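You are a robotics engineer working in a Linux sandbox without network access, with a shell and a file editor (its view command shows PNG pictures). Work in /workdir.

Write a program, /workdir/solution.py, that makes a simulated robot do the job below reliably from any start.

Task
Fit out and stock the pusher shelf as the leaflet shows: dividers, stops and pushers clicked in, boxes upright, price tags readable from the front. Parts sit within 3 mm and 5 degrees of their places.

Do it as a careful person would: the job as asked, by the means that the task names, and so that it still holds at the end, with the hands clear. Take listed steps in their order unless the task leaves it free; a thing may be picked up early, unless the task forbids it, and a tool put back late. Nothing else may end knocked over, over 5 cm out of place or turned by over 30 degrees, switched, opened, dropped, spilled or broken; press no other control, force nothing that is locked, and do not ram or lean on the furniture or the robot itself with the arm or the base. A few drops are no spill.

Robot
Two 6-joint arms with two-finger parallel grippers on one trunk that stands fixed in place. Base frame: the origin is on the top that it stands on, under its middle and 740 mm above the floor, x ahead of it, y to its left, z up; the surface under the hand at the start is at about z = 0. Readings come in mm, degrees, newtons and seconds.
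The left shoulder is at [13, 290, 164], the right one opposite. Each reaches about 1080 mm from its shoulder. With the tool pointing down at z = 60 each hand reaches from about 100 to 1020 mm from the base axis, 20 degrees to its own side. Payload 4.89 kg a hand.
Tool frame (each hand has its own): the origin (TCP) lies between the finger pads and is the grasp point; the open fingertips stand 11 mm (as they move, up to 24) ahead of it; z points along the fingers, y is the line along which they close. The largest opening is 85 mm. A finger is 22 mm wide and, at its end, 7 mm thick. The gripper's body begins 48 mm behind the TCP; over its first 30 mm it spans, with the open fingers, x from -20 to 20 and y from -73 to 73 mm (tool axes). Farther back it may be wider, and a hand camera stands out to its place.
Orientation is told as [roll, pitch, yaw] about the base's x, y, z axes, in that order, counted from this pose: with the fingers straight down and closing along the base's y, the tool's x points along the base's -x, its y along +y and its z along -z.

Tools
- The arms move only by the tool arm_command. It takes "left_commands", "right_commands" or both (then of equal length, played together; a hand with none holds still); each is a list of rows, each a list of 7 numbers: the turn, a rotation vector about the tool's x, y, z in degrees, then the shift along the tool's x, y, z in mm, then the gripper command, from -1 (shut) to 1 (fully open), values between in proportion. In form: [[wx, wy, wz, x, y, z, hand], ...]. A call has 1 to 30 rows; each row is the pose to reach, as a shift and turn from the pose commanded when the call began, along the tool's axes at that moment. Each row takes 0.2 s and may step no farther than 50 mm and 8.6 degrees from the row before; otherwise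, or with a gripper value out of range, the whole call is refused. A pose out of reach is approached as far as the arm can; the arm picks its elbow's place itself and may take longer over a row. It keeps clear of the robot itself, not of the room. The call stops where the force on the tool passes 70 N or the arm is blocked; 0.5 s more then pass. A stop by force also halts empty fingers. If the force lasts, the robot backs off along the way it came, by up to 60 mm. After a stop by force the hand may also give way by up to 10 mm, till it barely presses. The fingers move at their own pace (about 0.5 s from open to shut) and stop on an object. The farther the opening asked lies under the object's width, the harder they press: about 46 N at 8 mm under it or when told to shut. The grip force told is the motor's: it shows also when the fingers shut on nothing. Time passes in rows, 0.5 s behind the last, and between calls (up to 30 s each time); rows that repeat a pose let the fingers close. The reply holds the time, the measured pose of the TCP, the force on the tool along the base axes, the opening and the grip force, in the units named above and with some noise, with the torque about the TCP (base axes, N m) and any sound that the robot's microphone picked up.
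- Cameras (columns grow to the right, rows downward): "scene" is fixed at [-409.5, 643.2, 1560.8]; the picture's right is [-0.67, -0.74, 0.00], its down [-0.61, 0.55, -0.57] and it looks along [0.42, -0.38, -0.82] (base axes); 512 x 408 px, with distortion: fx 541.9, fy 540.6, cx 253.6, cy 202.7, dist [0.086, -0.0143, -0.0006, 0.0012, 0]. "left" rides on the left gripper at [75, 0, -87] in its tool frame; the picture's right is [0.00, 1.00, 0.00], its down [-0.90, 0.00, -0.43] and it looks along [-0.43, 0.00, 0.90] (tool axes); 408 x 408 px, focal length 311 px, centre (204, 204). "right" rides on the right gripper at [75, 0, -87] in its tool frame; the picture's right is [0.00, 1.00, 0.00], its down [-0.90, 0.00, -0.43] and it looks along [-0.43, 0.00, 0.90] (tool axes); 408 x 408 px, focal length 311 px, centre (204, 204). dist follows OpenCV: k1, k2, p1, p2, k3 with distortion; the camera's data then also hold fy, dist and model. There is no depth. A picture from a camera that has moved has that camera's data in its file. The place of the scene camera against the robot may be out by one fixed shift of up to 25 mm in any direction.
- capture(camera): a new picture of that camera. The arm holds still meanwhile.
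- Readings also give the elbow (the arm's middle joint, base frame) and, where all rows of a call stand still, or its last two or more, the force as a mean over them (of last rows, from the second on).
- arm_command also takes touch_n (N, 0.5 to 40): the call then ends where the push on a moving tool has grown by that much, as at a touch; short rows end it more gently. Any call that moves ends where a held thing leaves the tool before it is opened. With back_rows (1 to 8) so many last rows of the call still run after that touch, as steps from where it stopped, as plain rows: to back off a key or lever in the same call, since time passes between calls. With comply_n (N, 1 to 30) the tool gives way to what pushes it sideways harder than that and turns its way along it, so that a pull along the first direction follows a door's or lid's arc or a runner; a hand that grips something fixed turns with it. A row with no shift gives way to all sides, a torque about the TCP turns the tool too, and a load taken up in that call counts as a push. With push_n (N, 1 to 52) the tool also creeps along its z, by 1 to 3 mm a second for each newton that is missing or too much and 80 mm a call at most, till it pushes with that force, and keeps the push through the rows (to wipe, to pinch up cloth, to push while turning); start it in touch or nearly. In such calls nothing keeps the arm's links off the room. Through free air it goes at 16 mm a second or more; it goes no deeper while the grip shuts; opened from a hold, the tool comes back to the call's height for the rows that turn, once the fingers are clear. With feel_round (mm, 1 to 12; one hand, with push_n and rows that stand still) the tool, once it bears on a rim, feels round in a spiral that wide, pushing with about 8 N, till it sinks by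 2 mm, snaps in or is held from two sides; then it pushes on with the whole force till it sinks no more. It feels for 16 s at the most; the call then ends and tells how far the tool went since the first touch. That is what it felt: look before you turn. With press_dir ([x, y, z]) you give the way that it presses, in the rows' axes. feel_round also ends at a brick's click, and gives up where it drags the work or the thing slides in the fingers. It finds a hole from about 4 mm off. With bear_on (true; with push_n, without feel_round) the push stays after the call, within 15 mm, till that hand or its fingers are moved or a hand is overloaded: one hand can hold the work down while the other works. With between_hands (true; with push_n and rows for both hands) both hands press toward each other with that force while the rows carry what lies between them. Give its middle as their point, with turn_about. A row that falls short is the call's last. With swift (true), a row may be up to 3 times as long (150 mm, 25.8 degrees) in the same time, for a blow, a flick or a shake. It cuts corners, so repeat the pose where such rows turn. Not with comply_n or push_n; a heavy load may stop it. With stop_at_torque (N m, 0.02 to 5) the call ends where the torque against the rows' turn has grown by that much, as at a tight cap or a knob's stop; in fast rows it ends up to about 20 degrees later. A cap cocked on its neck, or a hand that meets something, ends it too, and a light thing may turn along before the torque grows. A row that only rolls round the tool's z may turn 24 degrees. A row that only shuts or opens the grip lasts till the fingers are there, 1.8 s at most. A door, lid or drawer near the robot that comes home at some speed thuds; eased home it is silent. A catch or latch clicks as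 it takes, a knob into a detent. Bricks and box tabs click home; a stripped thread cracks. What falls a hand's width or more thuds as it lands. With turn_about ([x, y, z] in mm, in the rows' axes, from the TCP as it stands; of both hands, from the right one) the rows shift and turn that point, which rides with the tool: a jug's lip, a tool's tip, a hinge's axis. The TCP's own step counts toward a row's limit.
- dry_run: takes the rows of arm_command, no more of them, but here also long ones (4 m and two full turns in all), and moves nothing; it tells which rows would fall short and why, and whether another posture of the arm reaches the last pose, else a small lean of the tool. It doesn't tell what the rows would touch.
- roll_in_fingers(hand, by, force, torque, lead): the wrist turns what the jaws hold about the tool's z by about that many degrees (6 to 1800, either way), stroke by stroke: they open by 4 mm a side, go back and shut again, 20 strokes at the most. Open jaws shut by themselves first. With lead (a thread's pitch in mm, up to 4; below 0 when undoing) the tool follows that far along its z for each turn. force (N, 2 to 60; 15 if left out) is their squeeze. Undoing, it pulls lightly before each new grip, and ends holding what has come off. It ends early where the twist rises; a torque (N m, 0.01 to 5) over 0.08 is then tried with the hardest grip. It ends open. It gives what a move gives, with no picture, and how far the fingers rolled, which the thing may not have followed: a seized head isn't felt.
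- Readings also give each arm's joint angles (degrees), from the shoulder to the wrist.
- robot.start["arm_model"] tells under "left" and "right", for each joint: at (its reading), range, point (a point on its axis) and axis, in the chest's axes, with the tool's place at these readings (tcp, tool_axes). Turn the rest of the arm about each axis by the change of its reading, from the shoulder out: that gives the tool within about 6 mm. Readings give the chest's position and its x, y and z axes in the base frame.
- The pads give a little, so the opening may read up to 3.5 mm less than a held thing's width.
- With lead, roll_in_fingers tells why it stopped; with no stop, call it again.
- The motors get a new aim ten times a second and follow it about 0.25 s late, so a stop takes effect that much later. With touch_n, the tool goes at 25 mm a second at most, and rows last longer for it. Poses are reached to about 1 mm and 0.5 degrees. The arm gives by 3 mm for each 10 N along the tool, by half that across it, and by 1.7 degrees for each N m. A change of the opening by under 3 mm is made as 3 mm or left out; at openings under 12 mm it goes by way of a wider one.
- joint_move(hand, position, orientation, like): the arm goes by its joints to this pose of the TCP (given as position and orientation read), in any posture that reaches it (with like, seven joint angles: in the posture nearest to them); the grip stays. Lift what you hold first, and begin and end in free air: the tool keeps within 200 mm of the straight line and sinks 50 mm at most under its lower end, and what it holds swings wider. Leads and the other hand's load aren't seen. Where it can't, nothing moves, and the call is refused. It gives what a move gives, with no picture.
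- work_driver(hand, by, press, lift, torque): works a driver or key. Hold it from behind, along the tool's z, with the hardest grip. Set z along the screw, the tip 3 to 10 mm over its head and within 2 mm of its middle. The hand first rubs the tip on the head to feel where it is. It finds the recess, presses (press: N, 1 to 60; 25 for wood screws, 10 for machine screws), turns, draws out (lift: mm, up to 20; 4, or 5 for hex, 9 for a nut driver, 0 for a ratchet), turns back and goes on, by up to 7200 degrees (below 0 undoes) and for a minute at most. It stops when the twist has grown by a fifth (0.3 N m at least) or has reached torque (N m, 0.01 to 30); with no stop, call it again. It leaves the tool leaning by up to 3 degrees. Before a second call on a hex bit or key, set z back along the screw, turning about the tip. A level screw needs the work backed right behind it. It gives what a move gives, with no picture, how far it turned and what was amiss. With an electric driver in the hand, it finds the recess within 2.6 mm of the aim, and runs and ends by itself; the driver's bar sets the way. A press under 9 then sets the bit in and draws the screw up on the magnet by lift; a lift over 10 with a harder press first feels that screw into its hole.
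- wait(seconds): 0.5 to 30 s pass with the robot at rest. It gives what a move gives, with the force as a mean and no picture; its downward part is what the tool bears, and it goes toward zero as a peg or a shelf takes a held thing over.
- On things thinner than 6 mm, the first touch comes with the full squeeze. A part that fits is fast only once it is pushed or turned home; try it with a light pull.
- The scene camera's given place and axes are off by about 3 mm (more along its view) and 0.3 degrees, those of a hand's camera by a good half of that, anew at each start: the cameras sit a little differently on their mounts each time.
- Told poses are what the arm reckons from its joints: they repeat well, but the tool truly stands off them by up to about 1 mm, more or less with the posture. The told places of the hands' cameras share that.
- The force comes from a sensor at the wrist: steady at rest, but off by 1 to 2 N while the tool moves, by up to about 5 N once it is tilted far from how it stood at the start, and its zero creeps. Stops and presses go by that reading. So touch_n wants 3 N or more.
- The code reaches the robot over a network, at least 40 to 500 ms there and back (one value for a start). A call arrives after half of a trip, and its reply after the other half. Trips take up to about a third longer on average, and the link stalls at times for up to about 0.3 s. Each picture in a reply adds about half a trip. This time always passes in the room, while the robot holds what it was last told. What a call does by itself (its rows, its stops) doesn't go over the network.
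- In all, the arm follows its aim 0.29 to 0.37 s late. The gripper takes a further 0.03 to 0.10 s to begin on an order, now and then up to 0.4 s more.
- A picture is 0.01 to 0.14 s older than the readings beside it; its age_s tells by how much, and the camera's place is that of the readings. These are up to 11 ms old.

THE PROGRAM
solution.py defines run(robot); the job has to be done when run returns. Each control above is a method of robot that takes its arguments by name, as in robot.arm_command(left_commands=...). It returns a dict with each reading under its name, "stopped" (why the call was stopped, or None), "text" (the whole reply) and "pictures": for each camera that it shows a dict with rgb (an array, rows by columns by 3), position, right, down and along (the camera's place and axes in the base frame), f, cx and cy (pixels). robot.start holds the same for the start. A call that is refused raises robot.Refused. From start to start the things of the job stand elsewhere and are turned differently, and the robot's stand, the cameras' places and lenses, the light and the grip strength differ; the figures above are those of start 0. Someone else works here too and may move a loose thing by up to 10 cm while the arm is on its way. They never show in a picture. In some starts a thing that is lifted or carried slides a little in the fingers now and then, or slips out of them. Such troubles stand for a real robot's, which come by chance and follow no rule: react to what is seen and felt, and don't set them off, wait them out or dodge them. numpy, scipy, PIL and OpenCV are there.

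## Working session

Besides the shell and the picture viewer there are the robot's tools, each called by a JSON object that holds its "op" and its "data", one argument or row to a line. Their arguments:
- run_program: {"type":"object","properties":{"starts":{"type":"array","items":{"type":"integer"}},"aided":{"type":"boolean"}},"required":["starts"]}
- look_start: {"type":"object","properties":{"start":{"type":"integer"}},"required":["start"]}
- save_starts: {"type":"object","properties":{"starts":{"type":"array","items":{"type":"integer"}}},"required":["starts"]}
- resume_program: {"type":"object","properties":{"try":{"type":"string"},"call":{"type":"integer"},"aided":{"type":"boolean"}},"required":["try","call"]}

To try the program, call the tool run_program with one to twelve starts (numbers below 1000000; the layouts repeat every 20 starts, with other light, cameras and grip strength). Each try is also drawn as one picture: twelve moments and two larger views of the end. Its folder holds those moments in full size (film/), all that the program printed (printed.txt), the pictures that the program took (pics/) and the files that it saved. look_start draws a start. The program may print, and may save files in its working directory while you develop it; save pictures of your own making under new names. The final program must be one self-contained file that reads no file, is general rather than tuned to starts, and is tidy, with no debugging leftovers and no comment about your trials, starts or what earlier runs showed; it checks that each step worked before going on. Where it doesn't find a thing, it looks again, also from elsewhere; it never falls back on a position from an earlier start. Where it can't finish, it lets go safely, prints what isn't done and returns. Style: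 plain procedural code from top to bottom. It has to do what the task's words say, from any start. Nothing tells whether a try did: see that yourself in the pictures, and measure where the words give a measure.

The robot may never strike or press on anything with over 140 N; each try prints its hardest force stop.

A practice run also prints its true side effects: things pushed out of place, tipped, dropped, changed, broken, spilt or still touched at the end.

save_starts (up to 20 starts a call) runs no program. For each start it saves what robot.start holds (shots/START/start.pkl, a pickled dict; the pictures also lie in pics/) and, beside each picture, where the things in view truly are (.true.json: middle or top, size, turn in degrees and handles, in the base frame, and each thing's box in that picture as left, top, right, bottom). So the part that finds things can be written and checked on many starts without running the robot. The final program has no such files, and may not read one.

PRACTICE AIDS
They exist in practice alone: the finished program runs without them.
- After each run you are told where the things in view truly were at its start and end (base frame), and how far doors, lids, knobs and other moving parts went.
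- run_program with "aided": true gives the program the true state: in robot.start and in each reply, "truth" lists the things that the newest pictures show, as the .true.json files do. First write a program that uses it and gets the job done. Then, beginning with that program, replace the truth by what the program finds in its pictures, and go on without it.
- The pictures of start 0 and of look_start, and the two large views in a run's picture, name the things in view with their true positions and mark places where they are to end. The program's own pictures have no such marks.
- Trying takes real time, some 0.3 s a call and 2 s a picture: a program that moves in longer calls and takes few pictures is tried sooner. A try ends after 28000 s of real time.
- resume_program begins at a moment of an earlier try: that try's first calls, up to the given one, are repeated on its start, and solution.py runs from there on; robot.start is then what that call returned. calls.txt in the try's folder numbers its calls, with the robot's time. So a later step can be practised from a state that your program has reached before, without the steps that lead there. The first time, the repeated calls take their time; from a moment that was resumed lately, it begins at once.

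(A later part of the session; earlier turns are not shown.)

```bash
cd /workdir && cat src/d_vision.py
```

```text
# ---------------------------------------------------------------- pictures

GRID_CORNER, GRID_STEP, GRID_SIZE, LEVELS = np.array([-100.0, -760.0]), 4.0, (220, 380), np.arange(0.0, 127.0, 6.0)


def camera_of(view):
    return view["told"] @ world["mount"][view["hand"]]


def project(view, points, camera=None):
    local = apply(inv(camera_of(view) if camera is None else camera), points)
    return local[..., :2] / np.maximum(local[..., 2:], 5) * view["focal"] + view["centre"]


def sample(image, pixels, smooth=False):
    pixels = np.asarray(pixels, np.float32)
    rows = pixels.reshape(len(pixels), -1, 2)
    values = cv2.remap(image, rows, None, cv2.INTER_CUBIC if smooth else cv2.INTER_NEAREST)
    return values.reshape(pixels.shape[:-1] + image.shape[2:])


def cover(view, pose, solids, grow=0):
    """The pixels that these bodies cover, as a mask."""
    mask = np.zeros(view["rgb"].shape[:2], np.uint8)
    camera = camera_of(view)
    for body in solids:
        pixels = np.clip(project(view, apply(pose, body["corners"]), camera), -4000, 4000)
        cv2.fillConvexPoly(mask, cv2.convexHull(np.round(pixels * 8).astype(np.int32)), 1, shift=3)
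    kernel = np.ones((2 * abs(grow) + 1,) * 2, np.uint8)
    return (cv2.dilate(mask, kernel) if grow >= 0 else cv2.erode(mask, kernel)) > 0


def cover_of(view, thing, grow=0):
    return cover(view, thing["pose"], PARTS[thing["kind"]]["solids"], grow)


def robot_cover(view, reply):
    """The pixels in which the robot itself may show."""
    height, width = view["rgb"].shape[:2]
    pixels = np.dstack(np.meshgrid(np.arange(1.5, width, 4), np.arange(1.5, height, 4)))
    rays = unit(np.dstack([(pixels - view["centre"]) / view["focal"], np.ones(pixels.shape[:2])]))
    capsules = [POST]
    for hand in HANDS:
        arm = arm_capsules(hand, np.delete(reply[hand + "_joint angles"], 2))
        other_hand = [(*apply(tool_pose(reply, hand), [(0, 0, -100), (0, 0, -40)]), 90)]
        capsules += arm[:5] if hand == view["hand"] else arm + other_hand
    hidden = np.zeros(rays.shape[:2], bool)
    for start, end, radius in capsules:
        centres = apply(inv(view["told"]), np.linspace(start, end, int(norm(end - start) / 25) + 2))
        along = rays @ centres.T
        hidden |= ((along > 0) & ((centres ** 2).sum(1) - along ** 2 < (radius + 12) ** 2)).any(-1)
    hidden = cv2.resize(hidden.astype(np.uint8), (width, height), interpolation=cv2.INTER_NEAREST) > 0
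    fingers = hand_shape(round(reply[view["hand"] + "_opening"]))["seen"]
    return hidden | cover(view, view["told"] @ inv(CAMERA_MOUNT), fingers, 5)


def view_from(hand, picture, reply):
    told = frame(picture["position"])
    told[:3, :3] = Rotation.from_matrix(np.column_stack([picture["right"], picture["down"], picture["along"]])).as_matrix()
    view = {"hand": hand, "told": told, "focal": picture["f"], "centre": np.array([picture["cx"], picture["cy"]]) - 0.5,
            "rgb": np.asarray(picture["rgb"]), "tool": tool_pose(reply, hand)}
    view["robot"] = robot_cover(view, reply)
    return view


def flatten(view, image, z):
    """The image laid on the table's grid, as if all that it shows lay at height z."""
    to_camera = inv(camera_of(view))[:3] @ np.array(
        [[0, GRID_STEP, GRID_CORNER[0]], [GRID_STEP, 0, GRID_CORNER[1]], [0, 0, z], [0, 0, 1]])
    lens = np.array([[view["focal"], 0, view["centre"][0]], [0, view["focal"], view["centre"][1]], [0, 0, 1]])
    flat = cv2.warpPerspective(image.astype(np.float32), lens @ to_camera, GRID_SIZE[::-1], flags=cv2.WARP_INVERSE_MAP | 1)
    return flat * (to_camera[2, 0] * np.arange(GRID_SIZE[1]) + to_camera[2, 1] * np.arange(GRID_SIZE[0])[:, None] > -to_camera[2, 2])


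def table_spots(view):
    """Where each pixel's ray meets z = 0."""
    height, width = view["rgb"].shape[:2]
    camera = camera_of(view)
    pixels = np.dstack(np.meshgrid(np.arange(width), np.arange(height)))
    rays = np.dstack([(pixels - view["centre"]) / view["focal"], np.ones((height, width))]) @ camera[:3, :3].T
    return camera[:2, 3] - rays[..., :2] * camera[2, 3] / np.minimum(rays[..., 2:], -0.01)


def learn_table_colour(hand, views):
    """Colours are judged against the table, which is what most of these pictures show."""
    pixels = []
    for view in views:
        x, y = table_spots(view).transpose(2, 0, 1)
        pixels.append(view["rgb"][~view["robot"] & (x > 0) & (x < 500) & (abs(y) < 540)])
    logs = np.log(np.vstack(pixels)[::7] + 8.0)
    tint = logs[:, [0, 2]] - logs[:, 1:2]
    centre = np.median(tint, axis=0)
    for width in (0.12, 0.08, 0.06, 0.06):
        near = norm(tint - centre, axis=1) < width
        centre = tint[near].mean(0)
    world["table colour"][hand] = np.median(logs[near], axis=0)


def read_colours(view):
    """Name each pixel's colour, and keep an image in which edges of hue and of brightness count alike."""
    table = world["table colour"][view["hand"]]
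    rgb = cv2.GaussianBlur(view["rgb"].astype(np.float32), (0, 0), 0.7) + 8
    red, green, blue = (np.log(rgb) - table).transpose(2, 0, 1)
    warm, cold = red - green - 0.11, blue - green - 0.12
    hue, strength = np.degrees(np.arctan2(cold, warm)), np.hypot(warm, cold)
    grey = 1 + (0.11 * warm + 0.12 * cold) / 0.0265
    label = np.where(grey > 0.42 + 0.4 * np.clip(green, -0.3, 0.3), WHITE, TABLE).astype(np.uint8)
    label[green < 0.37 * np.clip(grey, -1, 0.9) - 0.65] = BLACK
    label[(strength > 0.26) & (hue > -45) & (hue < 30)] = RED
    label[(strength > 0.3) & (hue > -93) & (hue <= -45)] = ORANGE
    label[(strength > 0.45) & (hue > -150) & (hue <= -93)] = GREEN
    label[(strength > 0.2) & ((hue > 100) | (hue < -170))] = BLUE
    bare = cv2.morphologyEx(np.uint8((label == TABLE) & (strength < 0.33)), cv2.MORPH_OPEN, np.ones((5, 5), np.uint8))
    label[(label == TABLE) & (bare == 0)] = MIXED
    label[view["robot"]] = UNKNOWN
    if "table" in world:
        on_table = sample(world["table"], ((table_spots(view) - GRID_CORNER) / GRID_STEP)[..., ::-1]) > 0
        label[~on_table & np.isin(label, (TABLE, WHITE, BLACK, MIXED))] = UNKNOWN
    level = (rgb / np.exp(table)).astype(np.float32)
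    view["label"], view["shades"] = label, level @ np.float32([[0.3, 1.5, 0], [0.5, -1.5, -1.5], [0.2, 0, 1.5]])


def seen_as_table(views, z):
    return np.max([flatten(view, cv2.erode(np.uint8(view["label"] == TABLE), None), z) for view in views], axis=0)


def learn_table_outline(views):
    bare = cv2.morphologyEx(np.uint8(seen_as_table(views, 0) > 0.5), cv2.MORPH_OPEN, np.ones((5, 5), np.uint8))
    _, regions, stats, _ = cv2.connectedComponentsWithStats(bare)
    wide = np.flatnonzero(stats[1:, cv2.CC_STAT_AREA] > 0.1 * stats[1:, cv2.CC_STAT_AREA].max()) + 1
    world["table"] = cv2.fillConvexPoly(np.zeros_like(bare), cv2.convexHull(cv2.findNonZero(np.uint8(np.isin(regions, wide)))), 1)
    for view in views:
        read_colours(view)


def sweep(volume, cells, points):
    """The mean of a volume over the points, for each of the cells taken as their origin."""
    steps = np.round(points / (GRID_STEP, GRID_STEP, LEVELS[1])).astype(int)
    rows = np.clip(cells[:, :1] + steps[:, 0], 0, GRID_SIZE[0] - 1)
    columns = np.clip(cells[:, 1:] + steps[:, 1], 0, GRID_SIZE[1] - 1)
    return volume[np.clip(steps[:, 2], 0, len(volume) - 1), rows, columns].mean(1)


def cells_within(low, high):
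    low, high = ((np.array(corner) - GRID_CORNER) // GRID_STEP for corner in (low, high))
    return np.array(list(itertools.product(range(int(low[0]), int(high[0])), range(int(low[1]), int(high[1])))))


# ---------------------------------------------------------------- shelf and leaflet

def rectangle_rim(x, y, half_x, half_y, step):
    """Points round a level rectangle, and the inward direction at each."""
    points, inward = [], []
    for axis, half, length in ((0, half_x, half_y), (1, half_y, half_x)):
        along = np.linspace(-length, length, int(2 * length / step) + 3)[1:-1]
        for side in (-1, 1):
            points += [np.insert([t, 0], axis, side * half) + (x, y, 0) for t in along]
            inward += [-side * np.eye(3)[axis]] * len(along)
    return np.array(points), np.array(inward)


def find_footprint(views, half, z, low, high):
    """The pose of the rectangle of this size that has bare table round it and none in it."""
    bare = seen_as_table(views, z)[None]
    rim, inward = rectangle_rim(0, 0, *half, 14)
    outer = np.vstack([rim - 5 * inward, rim - 10 * inward])
    inner = np.vstack([rim + 2 * inward, rim + 8 * inward, rim / 2])
    cells, best = cells_within(low, high), (-np.inf,)
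    for yaw in np.arange(-30, 30.1, 1.5):
        turn = frame(turn=(0, 0, yaw))
        scores = sweep(bare, cells, apply(turn, outer)) - 3 * sweep(bare, cells, apply(turn, inner))
        best = max(best, (scores.max(), yaw, *(cells[scores.argmax()] * GRID_STEP + GRID_CORNER)))
    return frame((*best[2:], z), (0, 0, best[1])) if best[0] > 0.15 else None


def peak(values, offsets, weights):
    """For each row, the offset of its best local top, to a fraction of a step, and that top's height."""
    before, here, after = values[:, :-2], values[:, 1:-1], values[:, 2:]
    ranks = np.where((here >= before) & (here > after), here * weights[..., 1:-1], 0)
    rows, top = np.arange(len(values)), ranks.argmax(1)
    a, b, c = before[rows, top], here[rows, top], after[rows, top]
    fraction = np.clip(0.5 * (a - c) / np.minimum(a - 2 * b + c, -1e-6), -1, 1)
    return offsets[top + 1] + fraction * (offsets[1] - offsets[0]), ranks[rows, top]


def across(view, points, tangents, outward):
    """The pixels of edge points and the unit vectors that cross the edge there toward outward."""
    pixels = project(view, points)
    normals = unit((project(view, points + 0.1 * tangents) - pixels)[:, ::-1] * (1, -1))
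    return pixels, normals * np.sign(((project(view, points + 0.1 * outward) - pixels) * normals).sum(1))[:, None]


def fit_shelf(hand, views, shelf):
    """Fit the shelf's pose and the camera's seat on the hand to the pockets' rims. Tells the share that matched."""
    rims = [rectangle_rim(*pocket, 5) for pocket in POCKETS]
    points, inward = (np.vstack(column) for column in zip(*rims))
    narrow = np.concatenate([[pocket[3] < 5] * len(rim[0]) for pocket, rim in zip(POCKETS, rims)])

    def misses(change):
        pose, mount = shelf @ frame(change[:3], (0, 0, change[3])), frame(change[4:7], change[7:])
        return np.concatenate([((project(view, apply(pose, spots), view["told"] @ mount) - pixels) * normals).sum(1)
                               for view, spots, pixels, normals in matches] + [change[2:3] * 6, change[4:7] * (0.5, 0.5, 0.1), change[7:] * 5])

    change = np.zeros(10)
    for reach in (7, 5, 4, 3, 2, 2, 1.5):
        pose, world["mount"][hand] = shelf @ frame(change[:3], (0, 0, change[3])), frame(change[4:7], change[7:])
        matches, expected = [], 1
        for view in views:
            rim, into = apply(pose, points), inward @ pose[:3, :3].T
            pixels, normals = across(view, rim, np.cross(into, UP), into)
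            wall = ((project(view, rim - 5 * UP) - pixels) * normals).sum(1)
            offsets = np.arange(-reach - 0.75, reach + 0.8, 0.25)
            light = sample(view["shades"][..., 0], pixels[:, None] + normals[:, None] * offsets[:, None], True)
            rise = (light[:, 4:] - light[:, :-4]) * np.where((wall > 0) | narrow, -1, 1)[:, None]
            shift, height = peak(rise, offsets[2:-2], np.ones(len(offsets) - 4))
            usable = ((wall > 3) | (wall < -1)) & (sample(view["label"], pixels[:, None] + [(-7, -7), (7, 7)]) != UNKNOWN).all(1)
            good = usable & (height > 0.03)
            matches.append((view, points[good], (pixels + normals * shift[:, None])[good], normals[good]))
            expected += usable.sum()
        result = least_squares(misses, change, loss="soft_l1", f_scale=0.3)
        change = result.x
    world["mount"][hand] = frame(change[4:7], change[7:])
    return shelf @ frame(change[:3], (0, 0, change[3])), np.sum(abs(result.fun[:-7]) < 0.6) / expected


def read_lane_colours(view):
    """The goods' colours from left to right in the leaflet's view from above, or None."""
    across_face, up_face = np.meshgrid(np.arange(-75.0, -205.0, -1), np.arange(10.0, 95.0))
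    face = np.dstack([-97 + up_face * 0.454, across_face, up_face * 0.891])
    label = sample(view["label"], project(view, apply(world["leaflet"], face)))
    places = {colour: np.nonzero(label == colour)[1] for colour in (RED, BLUE, GREEN)}
    if min(len(found) for found in places.values()) < 40:
        return None
    order = sorted(places, key=lambda colour: np.median(places[colour]))
    steps = np.diff([np.median(places[colour]) for colour in order])
    return order if 0.6 < steps[0] / max(steps[1], 1) < 1.6 else None


# ---------------------------------------------------------------- parts

def middle_of(thing):
    return apply(thing["pose"], PARTS[thing["kind"]]["middle"])


def shows(view, thing):
    """Whether a fair part of the thing lies in the picture and isn't behind the robot."""
    probes = apply(thing["pose"], PARTS[thing["kind"]]["probes"])
    return np.mean(sample(view["label"], project(view, probes)) != UNKNOWN) > 0.3


def outline_matches(view, thing, reach):
    """Match the thing's outline to edges at which its colour ends.

    Gives the matched points of the part, their pixels and edge normals, and how many could have matched.
    """
    marks, pose, colour = PARTS[thing["kind"]]["marks"], thing["pose"], thing["colour"]
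    facing = np.einsum("nkd,nd->nk", marks[:, 2:], apply(inv(pose), camera_of(view)[:3, 3]) - marks[:, 0]) > 0
    marks = marks[facing[:, 0] != facing[:, 1]]
    turned = marks @ pose[:3, :3].T
    pixels, normals = across(view, turned[:, 0] + pose[:3, 3], turned[:, 1], turned[:, 2] + turned[:, 3])
    offsets = np.arange(-reach - 2.5, reach + 2.6, 0.5)
    lines = pixels[:, None] + normals[:, None] * offsets[:, None]
    labels = sample(view["label"], lines)
    outer = sample(np.uint8(cover_of(view, thing)), pixels + 1.8 * normals) == 0
    usable = outer & (labels != UNKNOWN).all(1)
    shades = sample(view["shades"], lines, True)
    slope = norm(shades[:, 5:-3] - shades[:, 3:-5], axis=2)
    own, table = np.float32(labels == colour), np.float32(labels == TABLE)
    ending = np.clip(own[:, :-8] + own[:, 1:-7] - own[:, 8:] - own[:, 7:-1], 0, 1)
    ending = np.maximum(ending, table[:, 8:] * (0.8 - 0.5 * table[:, :-8]))
    shift, height = peak(np.sqrt(np.maximum(slope - 0.02, 0)), offsets[4:-4], ending / (1 + (offsets[4:-4] / reach) ** 2))
    good = usable & (height > 0.04)
    clear = usable & (good | np.isin(labels[:, len(offsets) // 2 + 5], (TABLE, colour)))
    return marks[good, 0], (pixels + normals * shift[:, None])[good], normals[good], clear.sum()


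def fit(thing, views, free=(0, 1, 5), reaches=(8, 6, 4, 3, 2), axes=None):
    """A copy of the thing, moved along the free axes (x, y, z, then the turns) till its outline matches the views."""
    thing, free = dict(thing), list(free)
    views = [view for view in views if shows(view, thing)]
    thing["matched"], thing["support"] = 0, 0.0
    for reach in reaches if views else ():
        matches = [(view, *outline_matches(view, thing, reach)) for view in views]
        anchor = frame(middle_of(thing))
        anchor[:3, :3] = np.eye(3) if axes is None else axes[:3, :3]

        def moved(change):
            full = np.zeros(6)
            full[free] = change
            return anchor @ frame(full[:3], full[3:]) @ inv(anchor) @ thing["pose"]

        def misses(change):
            pose = moved(change)
            return np.concatenate([((project(view, apply(pose, points)) - pixels) * normals).sum(1)
                                   for view, points, pixels, normals, _ in matches])

        start = misses(np.zeros(len(free)))
        slopes = np.column_stack([misses(step * 0.1) - start for step in np.eye(len(free))]) / 0.1
        change = np.zeros(len(free))
        for scale in (reach, reach / 2, reach / 4, reach / 4):
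            weighted = slopes.T / (1 + ((start + slopes @ change) / scale) ** 2)
            change = -np.linalg.solve(weighted @ slopes + 0.05 * np.eye(len(free)), weighted @ start)
        thing["pose"] = moved(change)
        thing["matched"] = int(np.sum(abs(start + slopes @ change) < 1.2))
        thing["support"] = thing["matched"] / max(sum(match[-1] for match in matches), 12)
    return thing


def explained(view, things):
    mask = np.zeros(view["label"].shape, bool)
    for thing in things:
        mask |= cover_of(view, thing, 2)
    return mask


def evidence(view, colour, things):
    """Per pixel: for a new thing of this colour (1), against it (-2) or neither, and whether the pixel counts."""
    label = view["label"]
    counts = (label != UNKNOWN) & ~explained(view, things) & ~cover(view, world["leaflet"], LEAFLET, 6)
    own = label == colour
    if colour in (WHITE, BLACK):
        shelf = cover(view, world["shelf"][view["hand"]], SHELF, 2)
        own &= ~shelf if colour == WHITE else ~shelf | (cv2.morphologyEx(np.uint8(own), cv2.MORPH_OPEN, np.ones((7, 7))) > 0)
    return counts * (own - 2.0 * (label == TABLE)), counts


def worth(thing, views, clues):
    """The area of its colour that the thing would explain, less the table it would hide, summed over the views."""
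    total = 0.0
    for view, (clue, _) in zip(views, clues):
        scale = norm(middle_of(thing) - view["told"][:3, 3]) / view["focal"]
        total += clue[cover_of(view, thing)].sum() * scale ** 2
    return total


def agreement(thing, views):
    """The shares of the thing's picture that have its colour and that show the table."""
    labels = np.concatenate([view["label"][cover_of(view, thing, -1)] for view in views])
    labels = labels[labels != UNKNOWN]
    return (np.mean(labels == thing["colour"]), np.mean(labels == TABLE)) if len(labels) > 60 else (0.0, 0.0)


def convincing(thing, views):
    own, table = agreement(thing, views)
    return thing["matched"] >= 15 and thing["support"] > 0.6 and own > 0.15 and table < 0.15


def guesses(kind, colour, views, clues):
    """The resting poses that best fill the space that the colour's patches leave for such a part."""
    volume = np.array([sum(flatten(view, clue, z) for view, (clue, _) in zip(views, clues))
                       / (0.5 + sum(flatten(view, counts, z) for view, (_, counts) in zip(views, clues))) for z in LEVELS])
    volume = np.array([(cv2.dilate(level, None) * 2 + level) / 3 for level in volume], np.float32)
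    likely = cv2.dilate(np.uint8(volume[1:7].max(0) > 0.3), np.ones((5, 5), np.uint8)) & world.get("table", 1)
    cells = np.argwhere(likely)
    spots = cells * GRID_STEP + GRID_CORNER
    on_shelf = (abs(apply(inv(world["shelf"]["left"]), np.pad(spots, ((0, 0), (0, 1))))[:, :2]) < (114, 126)).all(1)
    shape, found = PARTS[kind], []
    for rest, (base, chosen) in itertools.product(shape["rests"], ((0, ~on_shelf), (SHELF_TOP, on_shelf))):
        if not chosen.any():
            continue
        rest = frame((0, 0, base) - apply(rest, shape["middle"]) * (1, 1, 0)) @ rest
        turns = [frame(turn=(0, 0, yaw)) @ rest for yaw in range(0, 360, 4 if kind == "divider" else 10)]
        scores = np.array([sweep(volume, cells[chosen], apply(turn, shape["probes"])) for turn in turns])
        for _ in range(12):
            turn, cell = np.unravel_index(scores.argmax(), scores.shape)
            if scores[turn, cell] < 0.12:
                break
            found.append((scores[turn, cell], frame((*spots[chosen][cell], 0)) @ turns[turn]))
            apart = np.abs((np.arange(len(turns)) - turn) * 360 / len(turns))
            alike = np.minimum(apart, 360 - apart) < 35 if kind == "pusher" else np.minimum(apart % 180, -apart % 180) < 35
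            if kind in ("divider", "stop") and rest[2, 2] < 0.9:
                alike = np.minimum(apart, 360 - apart) < 35
            scores[np.ix_(alike, norm(spots[chosen] - spots[chosen][cell], axis=1) < (30 if kind == "divider" else 18))] = -1
    found.sort(key=lambda entry: -entry[0])
    return [{"kind": kind, "colour": colour, "pose": pose, "placed": False} for _, pose in found]


def missing(kind, colour):
    count = next(count for *sort, count in STOCK if sort == [kind, colour])
    return count - sum((thing["kind"], thing["colour"]) == (kind, colour) for thing in world["things"] + list(world["held"].values()))


def search(views, stock=STOCK):
    """Add to the known things those missing ones that the views show."""
    for kind, colour, _ in stock:
        wanted = None
        while 0 < missing(kind, colour) != wanted:
            wanted = missing(kind, colour)
            clues = [evidence(view, colour, world["things"]) for view in views]
            fitted = [fit(guess, views) for guess in guesses(kind, colour, views, clues)[:10 + 8 * wanted]]
            fitted = [(thing, worth(thing, views, clues)) for thing in fitted if convincing(thing, views)]
            for thing, value in sorted(fitted, key=lambda entry: -entry[1] * entry[0]["support"] ** 2):
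                if missing(kind, colour) and worth(thing, views, clues) > max(0.6 * value, 100):
                    world["things"].append(thing)
                    clues = [evidence(view, colour, world["things"]) for view in views]


def face_reading(thing, pose, view):
    """How much a view speaks for a tag's label or a box's stripe lying as it would in this pose."""
    tag = thing["kind"] == "tag"
    xs, ys = np.arange(-9.5, 9.6, 0.5) * (1 if tag else 0.15), np.arange(-20.0, 20.1, 0.5)
    height, score = 2 * PARTS[thing["kind"]]["middle"][2], 0.0
    for z, sign in ((height, 1), (0, -1)):
        points = apply(pose, np.dstack([*np.meshgrid(xs, ys, indexing="ij"), np.full((len(xs), len(ys)), z)]))
        sight = camera_of(view)[:3, 3] - points.mean((0, 1))
        facing = sign * unit(sight) @ pose[:3, 2]
        pixels = project(view, points)
        label = sample(view["label"], pixels)
        others = explained(view, [other for other in world["things"] if other is not thing and
                                  norm(middle_of(other) - view["told"][:3, 3]) < norm(sight)])
        if facing < 0.2 or (label == UNKNOWN).any() or sample(np.uint8(others), pixels).any():
            continue
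        weight = facing * (200 / norm(sight)) ** 2
        pale = np.mean(label != thing["colour"])
        score += weight * sign * (2 * pale - 1)
        if tag and sign > 0 and pale > 0.6:
            light = sample(view["shades"][..., 0], pixels, True)
            ink = np.clip(1 - light / np.percentile(light, 90), 0, 1) ** 2 + 1e-6
            name_line, price = (np.average(xs, weights=ink[:, columns].sum(1)) for columns in (abs(ys) > 13, abs(ys) < 11))
            score += weight * np.clip((name_line - price) / 6, -1, 1)
    return score


def orient(thing, views):
    """Of the poses in which a tag or a box has the same outline, choose the one that its print shows."""
    shape = PARTS[thing["kind"]]
    if len(shape["alike"]) > len(shape["twins"]):
        poses = [thing["pose"] @ turn for turn in shape["alike"]]
        scores = [sum(face_reading(thing, pose, view) for view in views) + 0.05 * (k == 0) for k, pose in enumerate(poses)]
        thing["pose"] = poses[np.argmax(scores)]
```

```bash
cd /workdir && cat src/e_motion.py src/f_plan.py
```

```text
# ---------------------------------------------------------------- room to move

MARGINS, RELIEF_CORNER, RELIEF_SIZE = (1, 2, 4, 8, 14), np.array([-100, -800]), (920, 1600)
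CARRY_HEIGHT, OPEN = 140.0, 85


def heights(points):
    top = np.zeros(RELIEF_SIZE, np.float32)
    cells = np.clip(np.round(points[:, :2] - RELIEF_CORNER).astype(int), 0, np.subtract(RELIEF_SIZE, 1))
    np.maximum.at(top, tuple(cells.T), points[:, 2])
    return top


def widened(top, radius):
    return cv2.dilate(top, cv2.getStructuringElement(cv2.MORPH_ELLIPSE, (2 * radius + 1,) * 2))


def points_of(thing):
    return apply(thing["pose"], PARTS[thing["kind"]]["points"])


def relief(without=None):
    """For each of the margins, the height that a hand has to keep over each spot of the table."""
    if world["leaflet"] is NOWHERE:
        return [np.full(RELIEF_SIZE, CARRY_HEIGHT - 15, np.float32)] * len(MARGINS)
    if "fixtures" not in world:
        world["fixtures"] = (widened(heights(apply(world["shelf"]["left"], skin(SHELF, 2))), 2),
                             widened(heights(apply(world["leaflet"], skin(LEAFLET, 5))), 10))
    floor, top = world["fixtures"]
    others = [points_of(thing) for thing in world["things"] if thing is not without]
    top, maps = np.maximum(top, heights(np.vstack(others + [np.zeros((1, 3))]))), []
    for before, margin in zip((0, *MARGINS), MARGINS):
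        top, floor = widened(top, margin - before), widened(floor, margin - before)
        maps.append(np.maximum(top + (top > 0) * np.float32(margin / 2 + 1), floor + 1.5))
    return maps


def margin_of(points, maps):
    """The widest of the margins that the points keep, or 0."""
    cells = tuple(np.clip(np.round(points[:, :2] - RELIEF_CORNER).astype(int), 0, np.subtract(RELIEF_SIZE, 1)).T)
    kept = 0
    for margin, top in zip(MARGINS, maps):
        if (points[:, 2] < top[cells]).any():
            break
        kept = margin
    return kept


def hand_points(tool, opening):
    return apply(tool, hand_shape(min(round(opening), OPEN))["points"])


def load_points(hand, tool):
    held = world["held"].get(hand)
    return apply(tool @ inv(held["grip"]), PARTS[held["kind"]]["points"][::3]) if held else np.zeros((0, 3))


def other_of(hand):
    return HANDS[hand == "left"]


def under_shoulder(hand, pans):
    """The things that the shoulder's low housing would meet at these angles of the arm's first joint."""
    angles = np.radians(pans)
    ways = np.column_stack([-np.sin(angles), -SIDE[hand] * np.cos(angles)])
    housing = ARM_BASE[:2] * (1, SIDE[hand]) + np.vstack([ways * 110, ways * 160])
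    tall = [thing for thing in world["things"] if thing["kind"] == "box" and thing["pose"][2, 2] ** 2 > 0.5]
    return [thing for thing in tall if norm(housing - middle_of(thing)[:2], axis=1).min() < 60]


def park_pose(hand):
    """An idle arm is swung out to its side, as far as its shoulder has room."""
    pan = next((pan for pan in (-60, -40, -15, 0) if not under_shoulder(hand, np.arange(pan, 15, 8))), 15)
    return arm_chain(hand, (pan, -20, 112, 92, 90, pan))[-1]


def body_room(hand, tool, opening, maps, other=None):
    """How far the hand and wrist keep from the robot, if the other tool stands at other; -1 if the arm can't be there."""
    joints = arm_joints(hand, tool)
    if joints is None or under_shoulder(hand, joints[:1]):
        return -1
    arm = arm_capsules(hand, joints)
    other_joints = arm_joints(other_of(hand), park_pose(other_of(hand)) if other is None else other)
    rest = [POST] + (arm_capsules(other_of(hand), other_joints) if other_joints is not None else [])
    axes = [np.linspace(start, end, 7) for start, end, _ in arm[4:]]
    if margin_of(np.vstack([np.vstack(axes) + shift for shift in ((0, 0, -48), (35, 0, -33), (48, 0, 0))]), maps) < 4:
        return -1
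    points = np.vstack([hand_points(tool, opening)[::17], load_points(hand, tool)[::17]])
    return min(room_to(arm[:3] + rest, points), room_to(arm[:3], np.vstack(axes[1:])) - 42, room_to(rest, np.vstack(axes)) - 42)


def legs(start, path, length=46, angle=8):
    """The path cut into steps that are short enough for a row each."""
    poses = []
    for end in path:
        count = int(max(np.divide(gap(start, end), (length, angle)))) + 1
        poses += [between(start, end, (k + 1) / count) for k in range(count)]
        start = end
    return poses


def path_is_clear(hand, start, path, opening, maps, margin, other=None):
    before = arm_joints(hand, start)
    least = min(30, *(body_room(hand, pose, opening, maps, other) - 3 for pose in (start, path[-1])))
    for pose in legs(start, path, 16, 5):
        joints = arm_joints(hand, pose)
        if joints is None or before is not None and abs(joints - before).max() > 25:
            return False
        points = np.vstack([hand_points(pose, opening), load_points(hand, pose)])
        if margin_of(points, maps) < margin or body_room(hand, pose, opening, maps, other) < max(least, 15):
            return False
        before = joints
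    return True


def raised(pose, height):
    return frame((0, 0, height)) @ pose


def way_out(hand, tool, opening, maps, load):
    """The way from a low pose up to where the hand and its load (points in the tool frame) clear all things, or None."""
    rise = CARRY_HEIGHT - np.vstack([hand_points(tool, opening), apply(tool, load)])[:, 2].min()
    if rise < 1:
        return [tool]
    outward = unit((tool[:3, 3] - ARM_BASE * (1, SIDE[hand], 1)) * (1, 1, 0))
    backward = unit(-tool[:3, 2] * (1, 1, 0) + 0.05 * outward)
    ways = [[raised(tool, rise)]] + [[raised(tool, first), raised(frame(distance * way) @ tool, rise)]
                                     for distance in (50, 110) for first in (60, 25) for way in (backward, outward, np.array([-1, 0, 0]))]
    for way in ways:
        slant = legs(way[0], way[1:], 6)
        if (all(body_room(hand, pose, opening, maps) >= 27 for pose in legs(tool, way, 25))
                and margin_of(hand_points(way[-1], OPEN), maps) >= 8
                and all(margin_of(np.vstack([hand_points(pose, opening), apply(pose, load)]), maps) >= 4 for pose in slant)):
            return way
    return None


# ---------------------------------------------------------------- moving

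class Stuck(Exception):
    """The job can't go on."""


def tool_of(hand):
    return tool_pose(world["reply"], hand)


def rows_for(hand, poses):
    grip, turn, rows = np.clip(world["opening"][hand] / 42.5 - 1, -1, 1), np.zeros(3), []
    for step in (inv(world["aim"][hand]) @ pose for pose in poses):
        turn = min((turn_of(step) - whole * unit(turn_of(step)) for whole in (0, 360)), key=lambda option: norm(option - turn))
        rows.append([float(value) for value in (*turn, *step[:3, 3], grip)])
    return {hand + "_commands": rows}


def command(hand, poses, **options):
    """One call. The next one's rows count from between the pose that was asked and the one that was reached."""
    world["reply"] = world["robot"].arm_command(**rows_for(hand, poses), **options)
    distance, angle = gap(tool_of(hand), poses[-1])
    near = distance < 2.5 and angle < 1.5 and not world["reply"]["stopped"] and "push_n" not in options
    world["aim"][hand] = between(poses[-1], tool_of(hand), 0.5) if near else tool_of(hand)
    return not world["reply"]["stopped"] and distance < 5 and angle < 3


def drive(hand, path, length=46, **options):
    """Follow the path in straight legs, and tell whether the hand got to its end."""
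    poses = legs(world["aim"][hand], path, length)
    return all(command(hand, poses[first:first + 21], **options) for first in range(0, len(poses), 21))


def set_opening(hand, opening):
    world["opening"][hand] = opening
    command(hand, [world["aim"][hand]])


def in_reach(hand, path):
    poses = legs(world["aim"][hand], path, 400, 60)
    return len(poses) <= 30 and "fall short" not in world["robot"].dry_run(**rows_for(hand, poses))["text"]


def routes(hand, start, end):
    """Ways between two high poses: the tool turns as the joints would turn it, on a straight or a swung line, lower or higher."""
    first, last = arm_joints(hand, start), arm_joints(hand, end)
    if first is None or last is None:
        yield [end]
        return
    count = int(abs(last - first).max() / 20) + 2
    shares = np.linspace(0, 1, count + 1)[1:]
    swung = [arm_chain(hand, first + share * (last - first))[-1] for share in shares]
    for rise, straight, out in itertools.product((0, 60, 150), (True, False), (0, 90)):
        path = []
        for share, pose in zip(shares, swung):
            pose, bulge = pose.copy(), min(1, 3 * share, 3 - 3 * share)
            pose[0 if straight else 2:3, 3] = between(start, end, share)[0 if straight else 2:3, 3]
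            pose[:3, 3] += bulge * (rise * UP + out * unit((pose[:3, 3] - ARM_BASE * (1, SIDE[hand], 1)) * (1, 1, 0)))
            path.append(pose)
        yield path


def travel(hand, end, then=(), maps=None):
    """Go to a high pose through free air, if the poses that are to follow are in reach as well."""
    start, maps, tries = world["aim"][hand], maps or relief(), 0
    for path in routes(hand, start, end):
        if tries < 3 and path_is_clear(hand, start, path, world["opening"][hand], maps, 8, tool_of(other_of(hand))):
            if in_reach(hand, path + list(then)):
                return drive(hand, path)
            tries += 1
    return False


def rise(hand):
    """Bring a hand up over all things from wherever it is."""
    load = apply(inv(tool_of(hand)), load_points(hand, tool_of(hand)))
    way = way_out(hand, world["aim"][hand], world["opening"][hand], relief(), load)
    return drive(hand, way or [raised(world["aim"][hand], 60)])


def park(hand):
    for _ in range(3):
        if gap(tool_of(hand), park_pose(hand))[0] < 10 or travel(hand, park_pose(hand)):
            return
        rise(hand)
        travel(hand, frame((400, SIDE[hand] * 330, 340)) @ TOOL_DOWN)
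    raise Stuck(f"the {hand} arm finds no way back to its side")


def look(hand):
    view = view_from(hand, world["robot"].capture(camera=hand)["pictures"][hand], world["reply"])
    if hand in world["table colour"]:
        read_colours(view)
    return view


def look_from(hand, stations):
    """Pictures from those of the (camera position, target, heading) stations that the hand can get to."""
    park(other_of(hand))
    if hand not in world["held"]:
        world["opening"][hand] = OPEN
    return [look(hand) for station in stations if travel(hand, camera_over(*station))]


# ---------------------------------------------------------------- choosing a grasp

def tilt_of(tool):
    return np.degrees(np.arccos(np.clip(-tool[2, 2], -1, 1)))


def release_opening(grasp):
    return grasp["width"] + (4 if grasp["kind"] == "box" else 10)


@functools.cache
def grasps_of(kind):
    """Every way to hold a part. grip is the tool's pose in the part's frame."""
    shape, grasps = PARTS[kind], []
    for axis, width, anchors in shape["grips"]:
        closing, tip = np.eye(3)[axis], fingertip(width)[1]
        centre = anchors[0][axis]
        face = shape["points"][abs(shape["points"][:, axis] - centre - width / 2) < 0.2]
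        hand = hand_shape(round(width + 2.5))["points"]
        hand = hand[hand[:, 2] > -85]
        for anchor, angle, depth in itertools.product(anchors, np.arange(0, 360, 7.5), (1, 2.5, 4.5, 7, 10, 15, 20)):
            along = frame(turn=angle * closing)[:3, (axis + 1) % 3]
            grip = frame(anchor + along * (depth - tip))
            grip[:3, :3] = np.column_stack([np.cross(closing, along), closing, along])
            x, _, z = apply(inv(grip), face).T
            area = 2.25 * np.sum((abs(x) < 11) & (z < tip) & (z > tip - 36))
            if area < 25 or depth_in(shape["solids"], apply(grip, hand)).max() > -0.7:
                continue
            cost = 20 / np.sqrt(area) + norm((anchor - shape["middle"])[:2]) / 30
            grasps += [{"kind": kind, "grip": grip @ frame(turn=(0, 0, roll)), "width": width, "cost": cost} for roll in (0, 180)]
    return grasps


def pick_cost(hand, grasp, thing, maps, own):
    """The cost of taking the thing so, and the opening to come with; None where there is no room."""
    tool = thing["pose"] @ grasp["grip"]
    shut = margin_of(hand_points(tool, grasp["width"]), maps)
    options = []
    for spare in (12, 7) if shut and arm_joints(hand, tool) is not None else ():
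        points = hand_points(tool, grasp["width"] + spare)
        margin = min(shut, margin_of(points, maps))
        if margin and margin_of(points, own):
            options.append((4 / margin + 6 / spare, grasp["width"] + spare))
    room = body_room(hand, tool, min(options)[1], maps) if options else -1
    return (min(options)[0] + max(0, 45 - room) / 8, min(options)[1]) if room >= 27 else None


def best_goal(hand, grasp, goals, maps):
    """The cheapest of the (cost, pose) goals at which the hand has room to set the part down and let go."""
    best = (np.inf, None)
    for cost, goal in goals:
        tool = goal @ grasp["grip"]
        cost += (tilt_of(tool) / (30 if on_shelf(goal) else 50)) ** 2
        if cost >= best[0] or tilt_of(tool) > (40 if on_shelf(goal) else 66):
            continue
        margin = min(margin_of(hand_points(tool, opening), maps) for opening in (grasp["width"], release_opening(grasp)))
        room = body_room(hand, tool, release_opening(grasp), maps) if margin and cost + 4 / margin < best[0] else -1
        if room >= 35 and cost + 4 / margin + max(0, 60 - room) / 10 < best[0]:
            best = (cost + 4 / margin + max(0, 60 - room) / 10, goal)
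    return best


def on_shelf(pose):
    x, y, z = apply(inv(world["shelf"]["left"]), pose[:3, 3])
    return abs(x) < 114 and abs(y) < 126 and z < 50


def plans_for(thing, goals_of):
    """The best ways to take the thing to one of its goals, with either hand, cheapest first."""
    maps, own = relief(thing), [widened(heights(points_of(thing)), 1)]
    kind, options, plans = thing["kind"], [], []
    for hand in HANDS:
        goals, extra = goals_of(hand), 2.5 * (SIDE[hand] * middle_of(thing)[1] < 0)
        for grasp in grasps_of(kind):
            tilt = tilt_of(thing["pose"] @ grasp["grip"])
            if tilt < 66 and any((goal[2, :3] @ grasp["grip"][:3, 2]) < -0.4 for _, goal in goals):
                options.append((grasp["cost"] + (tilt / 35) ** 2 + extra, hand, grasp, goals))
    for base, hand, grasp, goals in sorted(options, key=lambda option: option[0]):
        if len(plans) >= 4 and base + 1 > plans[3]["cost"]:
            break
        pick = pick_cost(hand, grasp, thing, maps, own)
        if pick is None or len(plans) >= 4 and base + pick[0] > plans[3]["cost"]:
            continue
        cost, goal = best_goal(hand, grasp, goals, maps)
        tool, load = thing["pose"] @ grasp["grip"], apply(inv(grasp["grip"]), PARTS[kind]["probes"])
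        way = None if goal is None else way_out(hand, tool, pick[1], maps, load)
        if way and way_out(hand, goal @ grasp["grip"], release_opening(grasp), maps, load):
            plans.append({"thing": thing, "hand": hand, "grasp": grasp, "opening": pick[1], "way": way, "goal": goal,
                          "cost": base + pick[0] + cost + len(way) - 1})
            plans.sort(key=lambda plan: plan["cost"])
    return plans


def shelf_goals(kind, places, hand):
    return [(0, world["shelf"][hand] @ frame(place) @ twin) for place in places for twin in PARTS[kind]["twins"]]


def table_goals(thing, hand, rests, avoid=None):
    """Poses on the freest spots of the table, in these (cost, rest) ways of lying."""
    shape = PARTS[thing["kind"]]
    maps = relief(thing)
    free = cv2.distanceTransform(np.uint8(maps[0] < 2), cv2.DIST_L2, 3)
    spots = np.array(list(itertools.product(range(120, 520, 10), range(-520, 530, 10))))
    from_base = norm(spots[:, None] - ARM_BASE[:2] * [(1, 1), (1, -1)], axis=2)
    costs = (150 / np.clip(free[tuple((spots - RELIEF_CORNER).T)], 1, 110) + np.maximum(0, 300 - from_base.min(1)) / 25
             + norm(spots - (330, SIDE[hand] * 300), axis=1) / 300 + np.maximum(0, 170 - norm(spots, axis=1)) / 15)
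    if avoid is not None:
        costs += np.maximum(0, 180 - norm(spots - avoid[:2], axis=1)) / 10
    goals = []
    for _ in range(4):
        spot, spot_cost = spots[costs.argmin()], costs.min()
        costs[norm(spots - spot, axis=1) < 70] = np.inf
        for (cost, rest), yaw in itertools.product(rests, range(0, 360, 30)):
            goal = frame((*spot, 0), (0, 0, yaw)) @ frame(-apply(rest, shape["middle"]) * (1, 1, 0)) @ rest
            points = apply(goal, shape["points"][::5])
            if margin_of(points + 1.6 * UP, maps) >= 14:
                goals.append((cost + spot_cost + abs(np.sin(np.radians(yaw / 2))) * (thing["kind"] == "pusher"), goal))
    return sorted(goals, key=lambda goal: goal[0])


def staging_plans(thing, avoid=None):
    """Ways to set the thing on a free spot: upright if that can be done at once, else as nearly so as may be."""
    shape = PARTS[thing["kind"]]
    rests = [rest @ turn for rest in shape["rests"] for turn in shape["alike"]]
    for low, high in ((0.9, 1.1), (-0.6, 0.9), (-1.1, -0.6)):
        chosen = {tuple(rest[2, :3].round(2) + 0.0): (0, rest) for rest in rests if low < rest[2, 2] < high}
        plans = chosen and plans_for(thing, lambda hand: table_goals(thing, hand, chosen.values(), avoid))
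        if plans:
            return plans
    return []


def handover_goals(hand):
    """A lying divider is held up between the hands with its blade toward the other one."""
    return [(0, frame((330, 0, 260), (SIDE[hand] * 45, 0, 0)) @ twin) for twin in PARTS["divider"]["twins"]]
```

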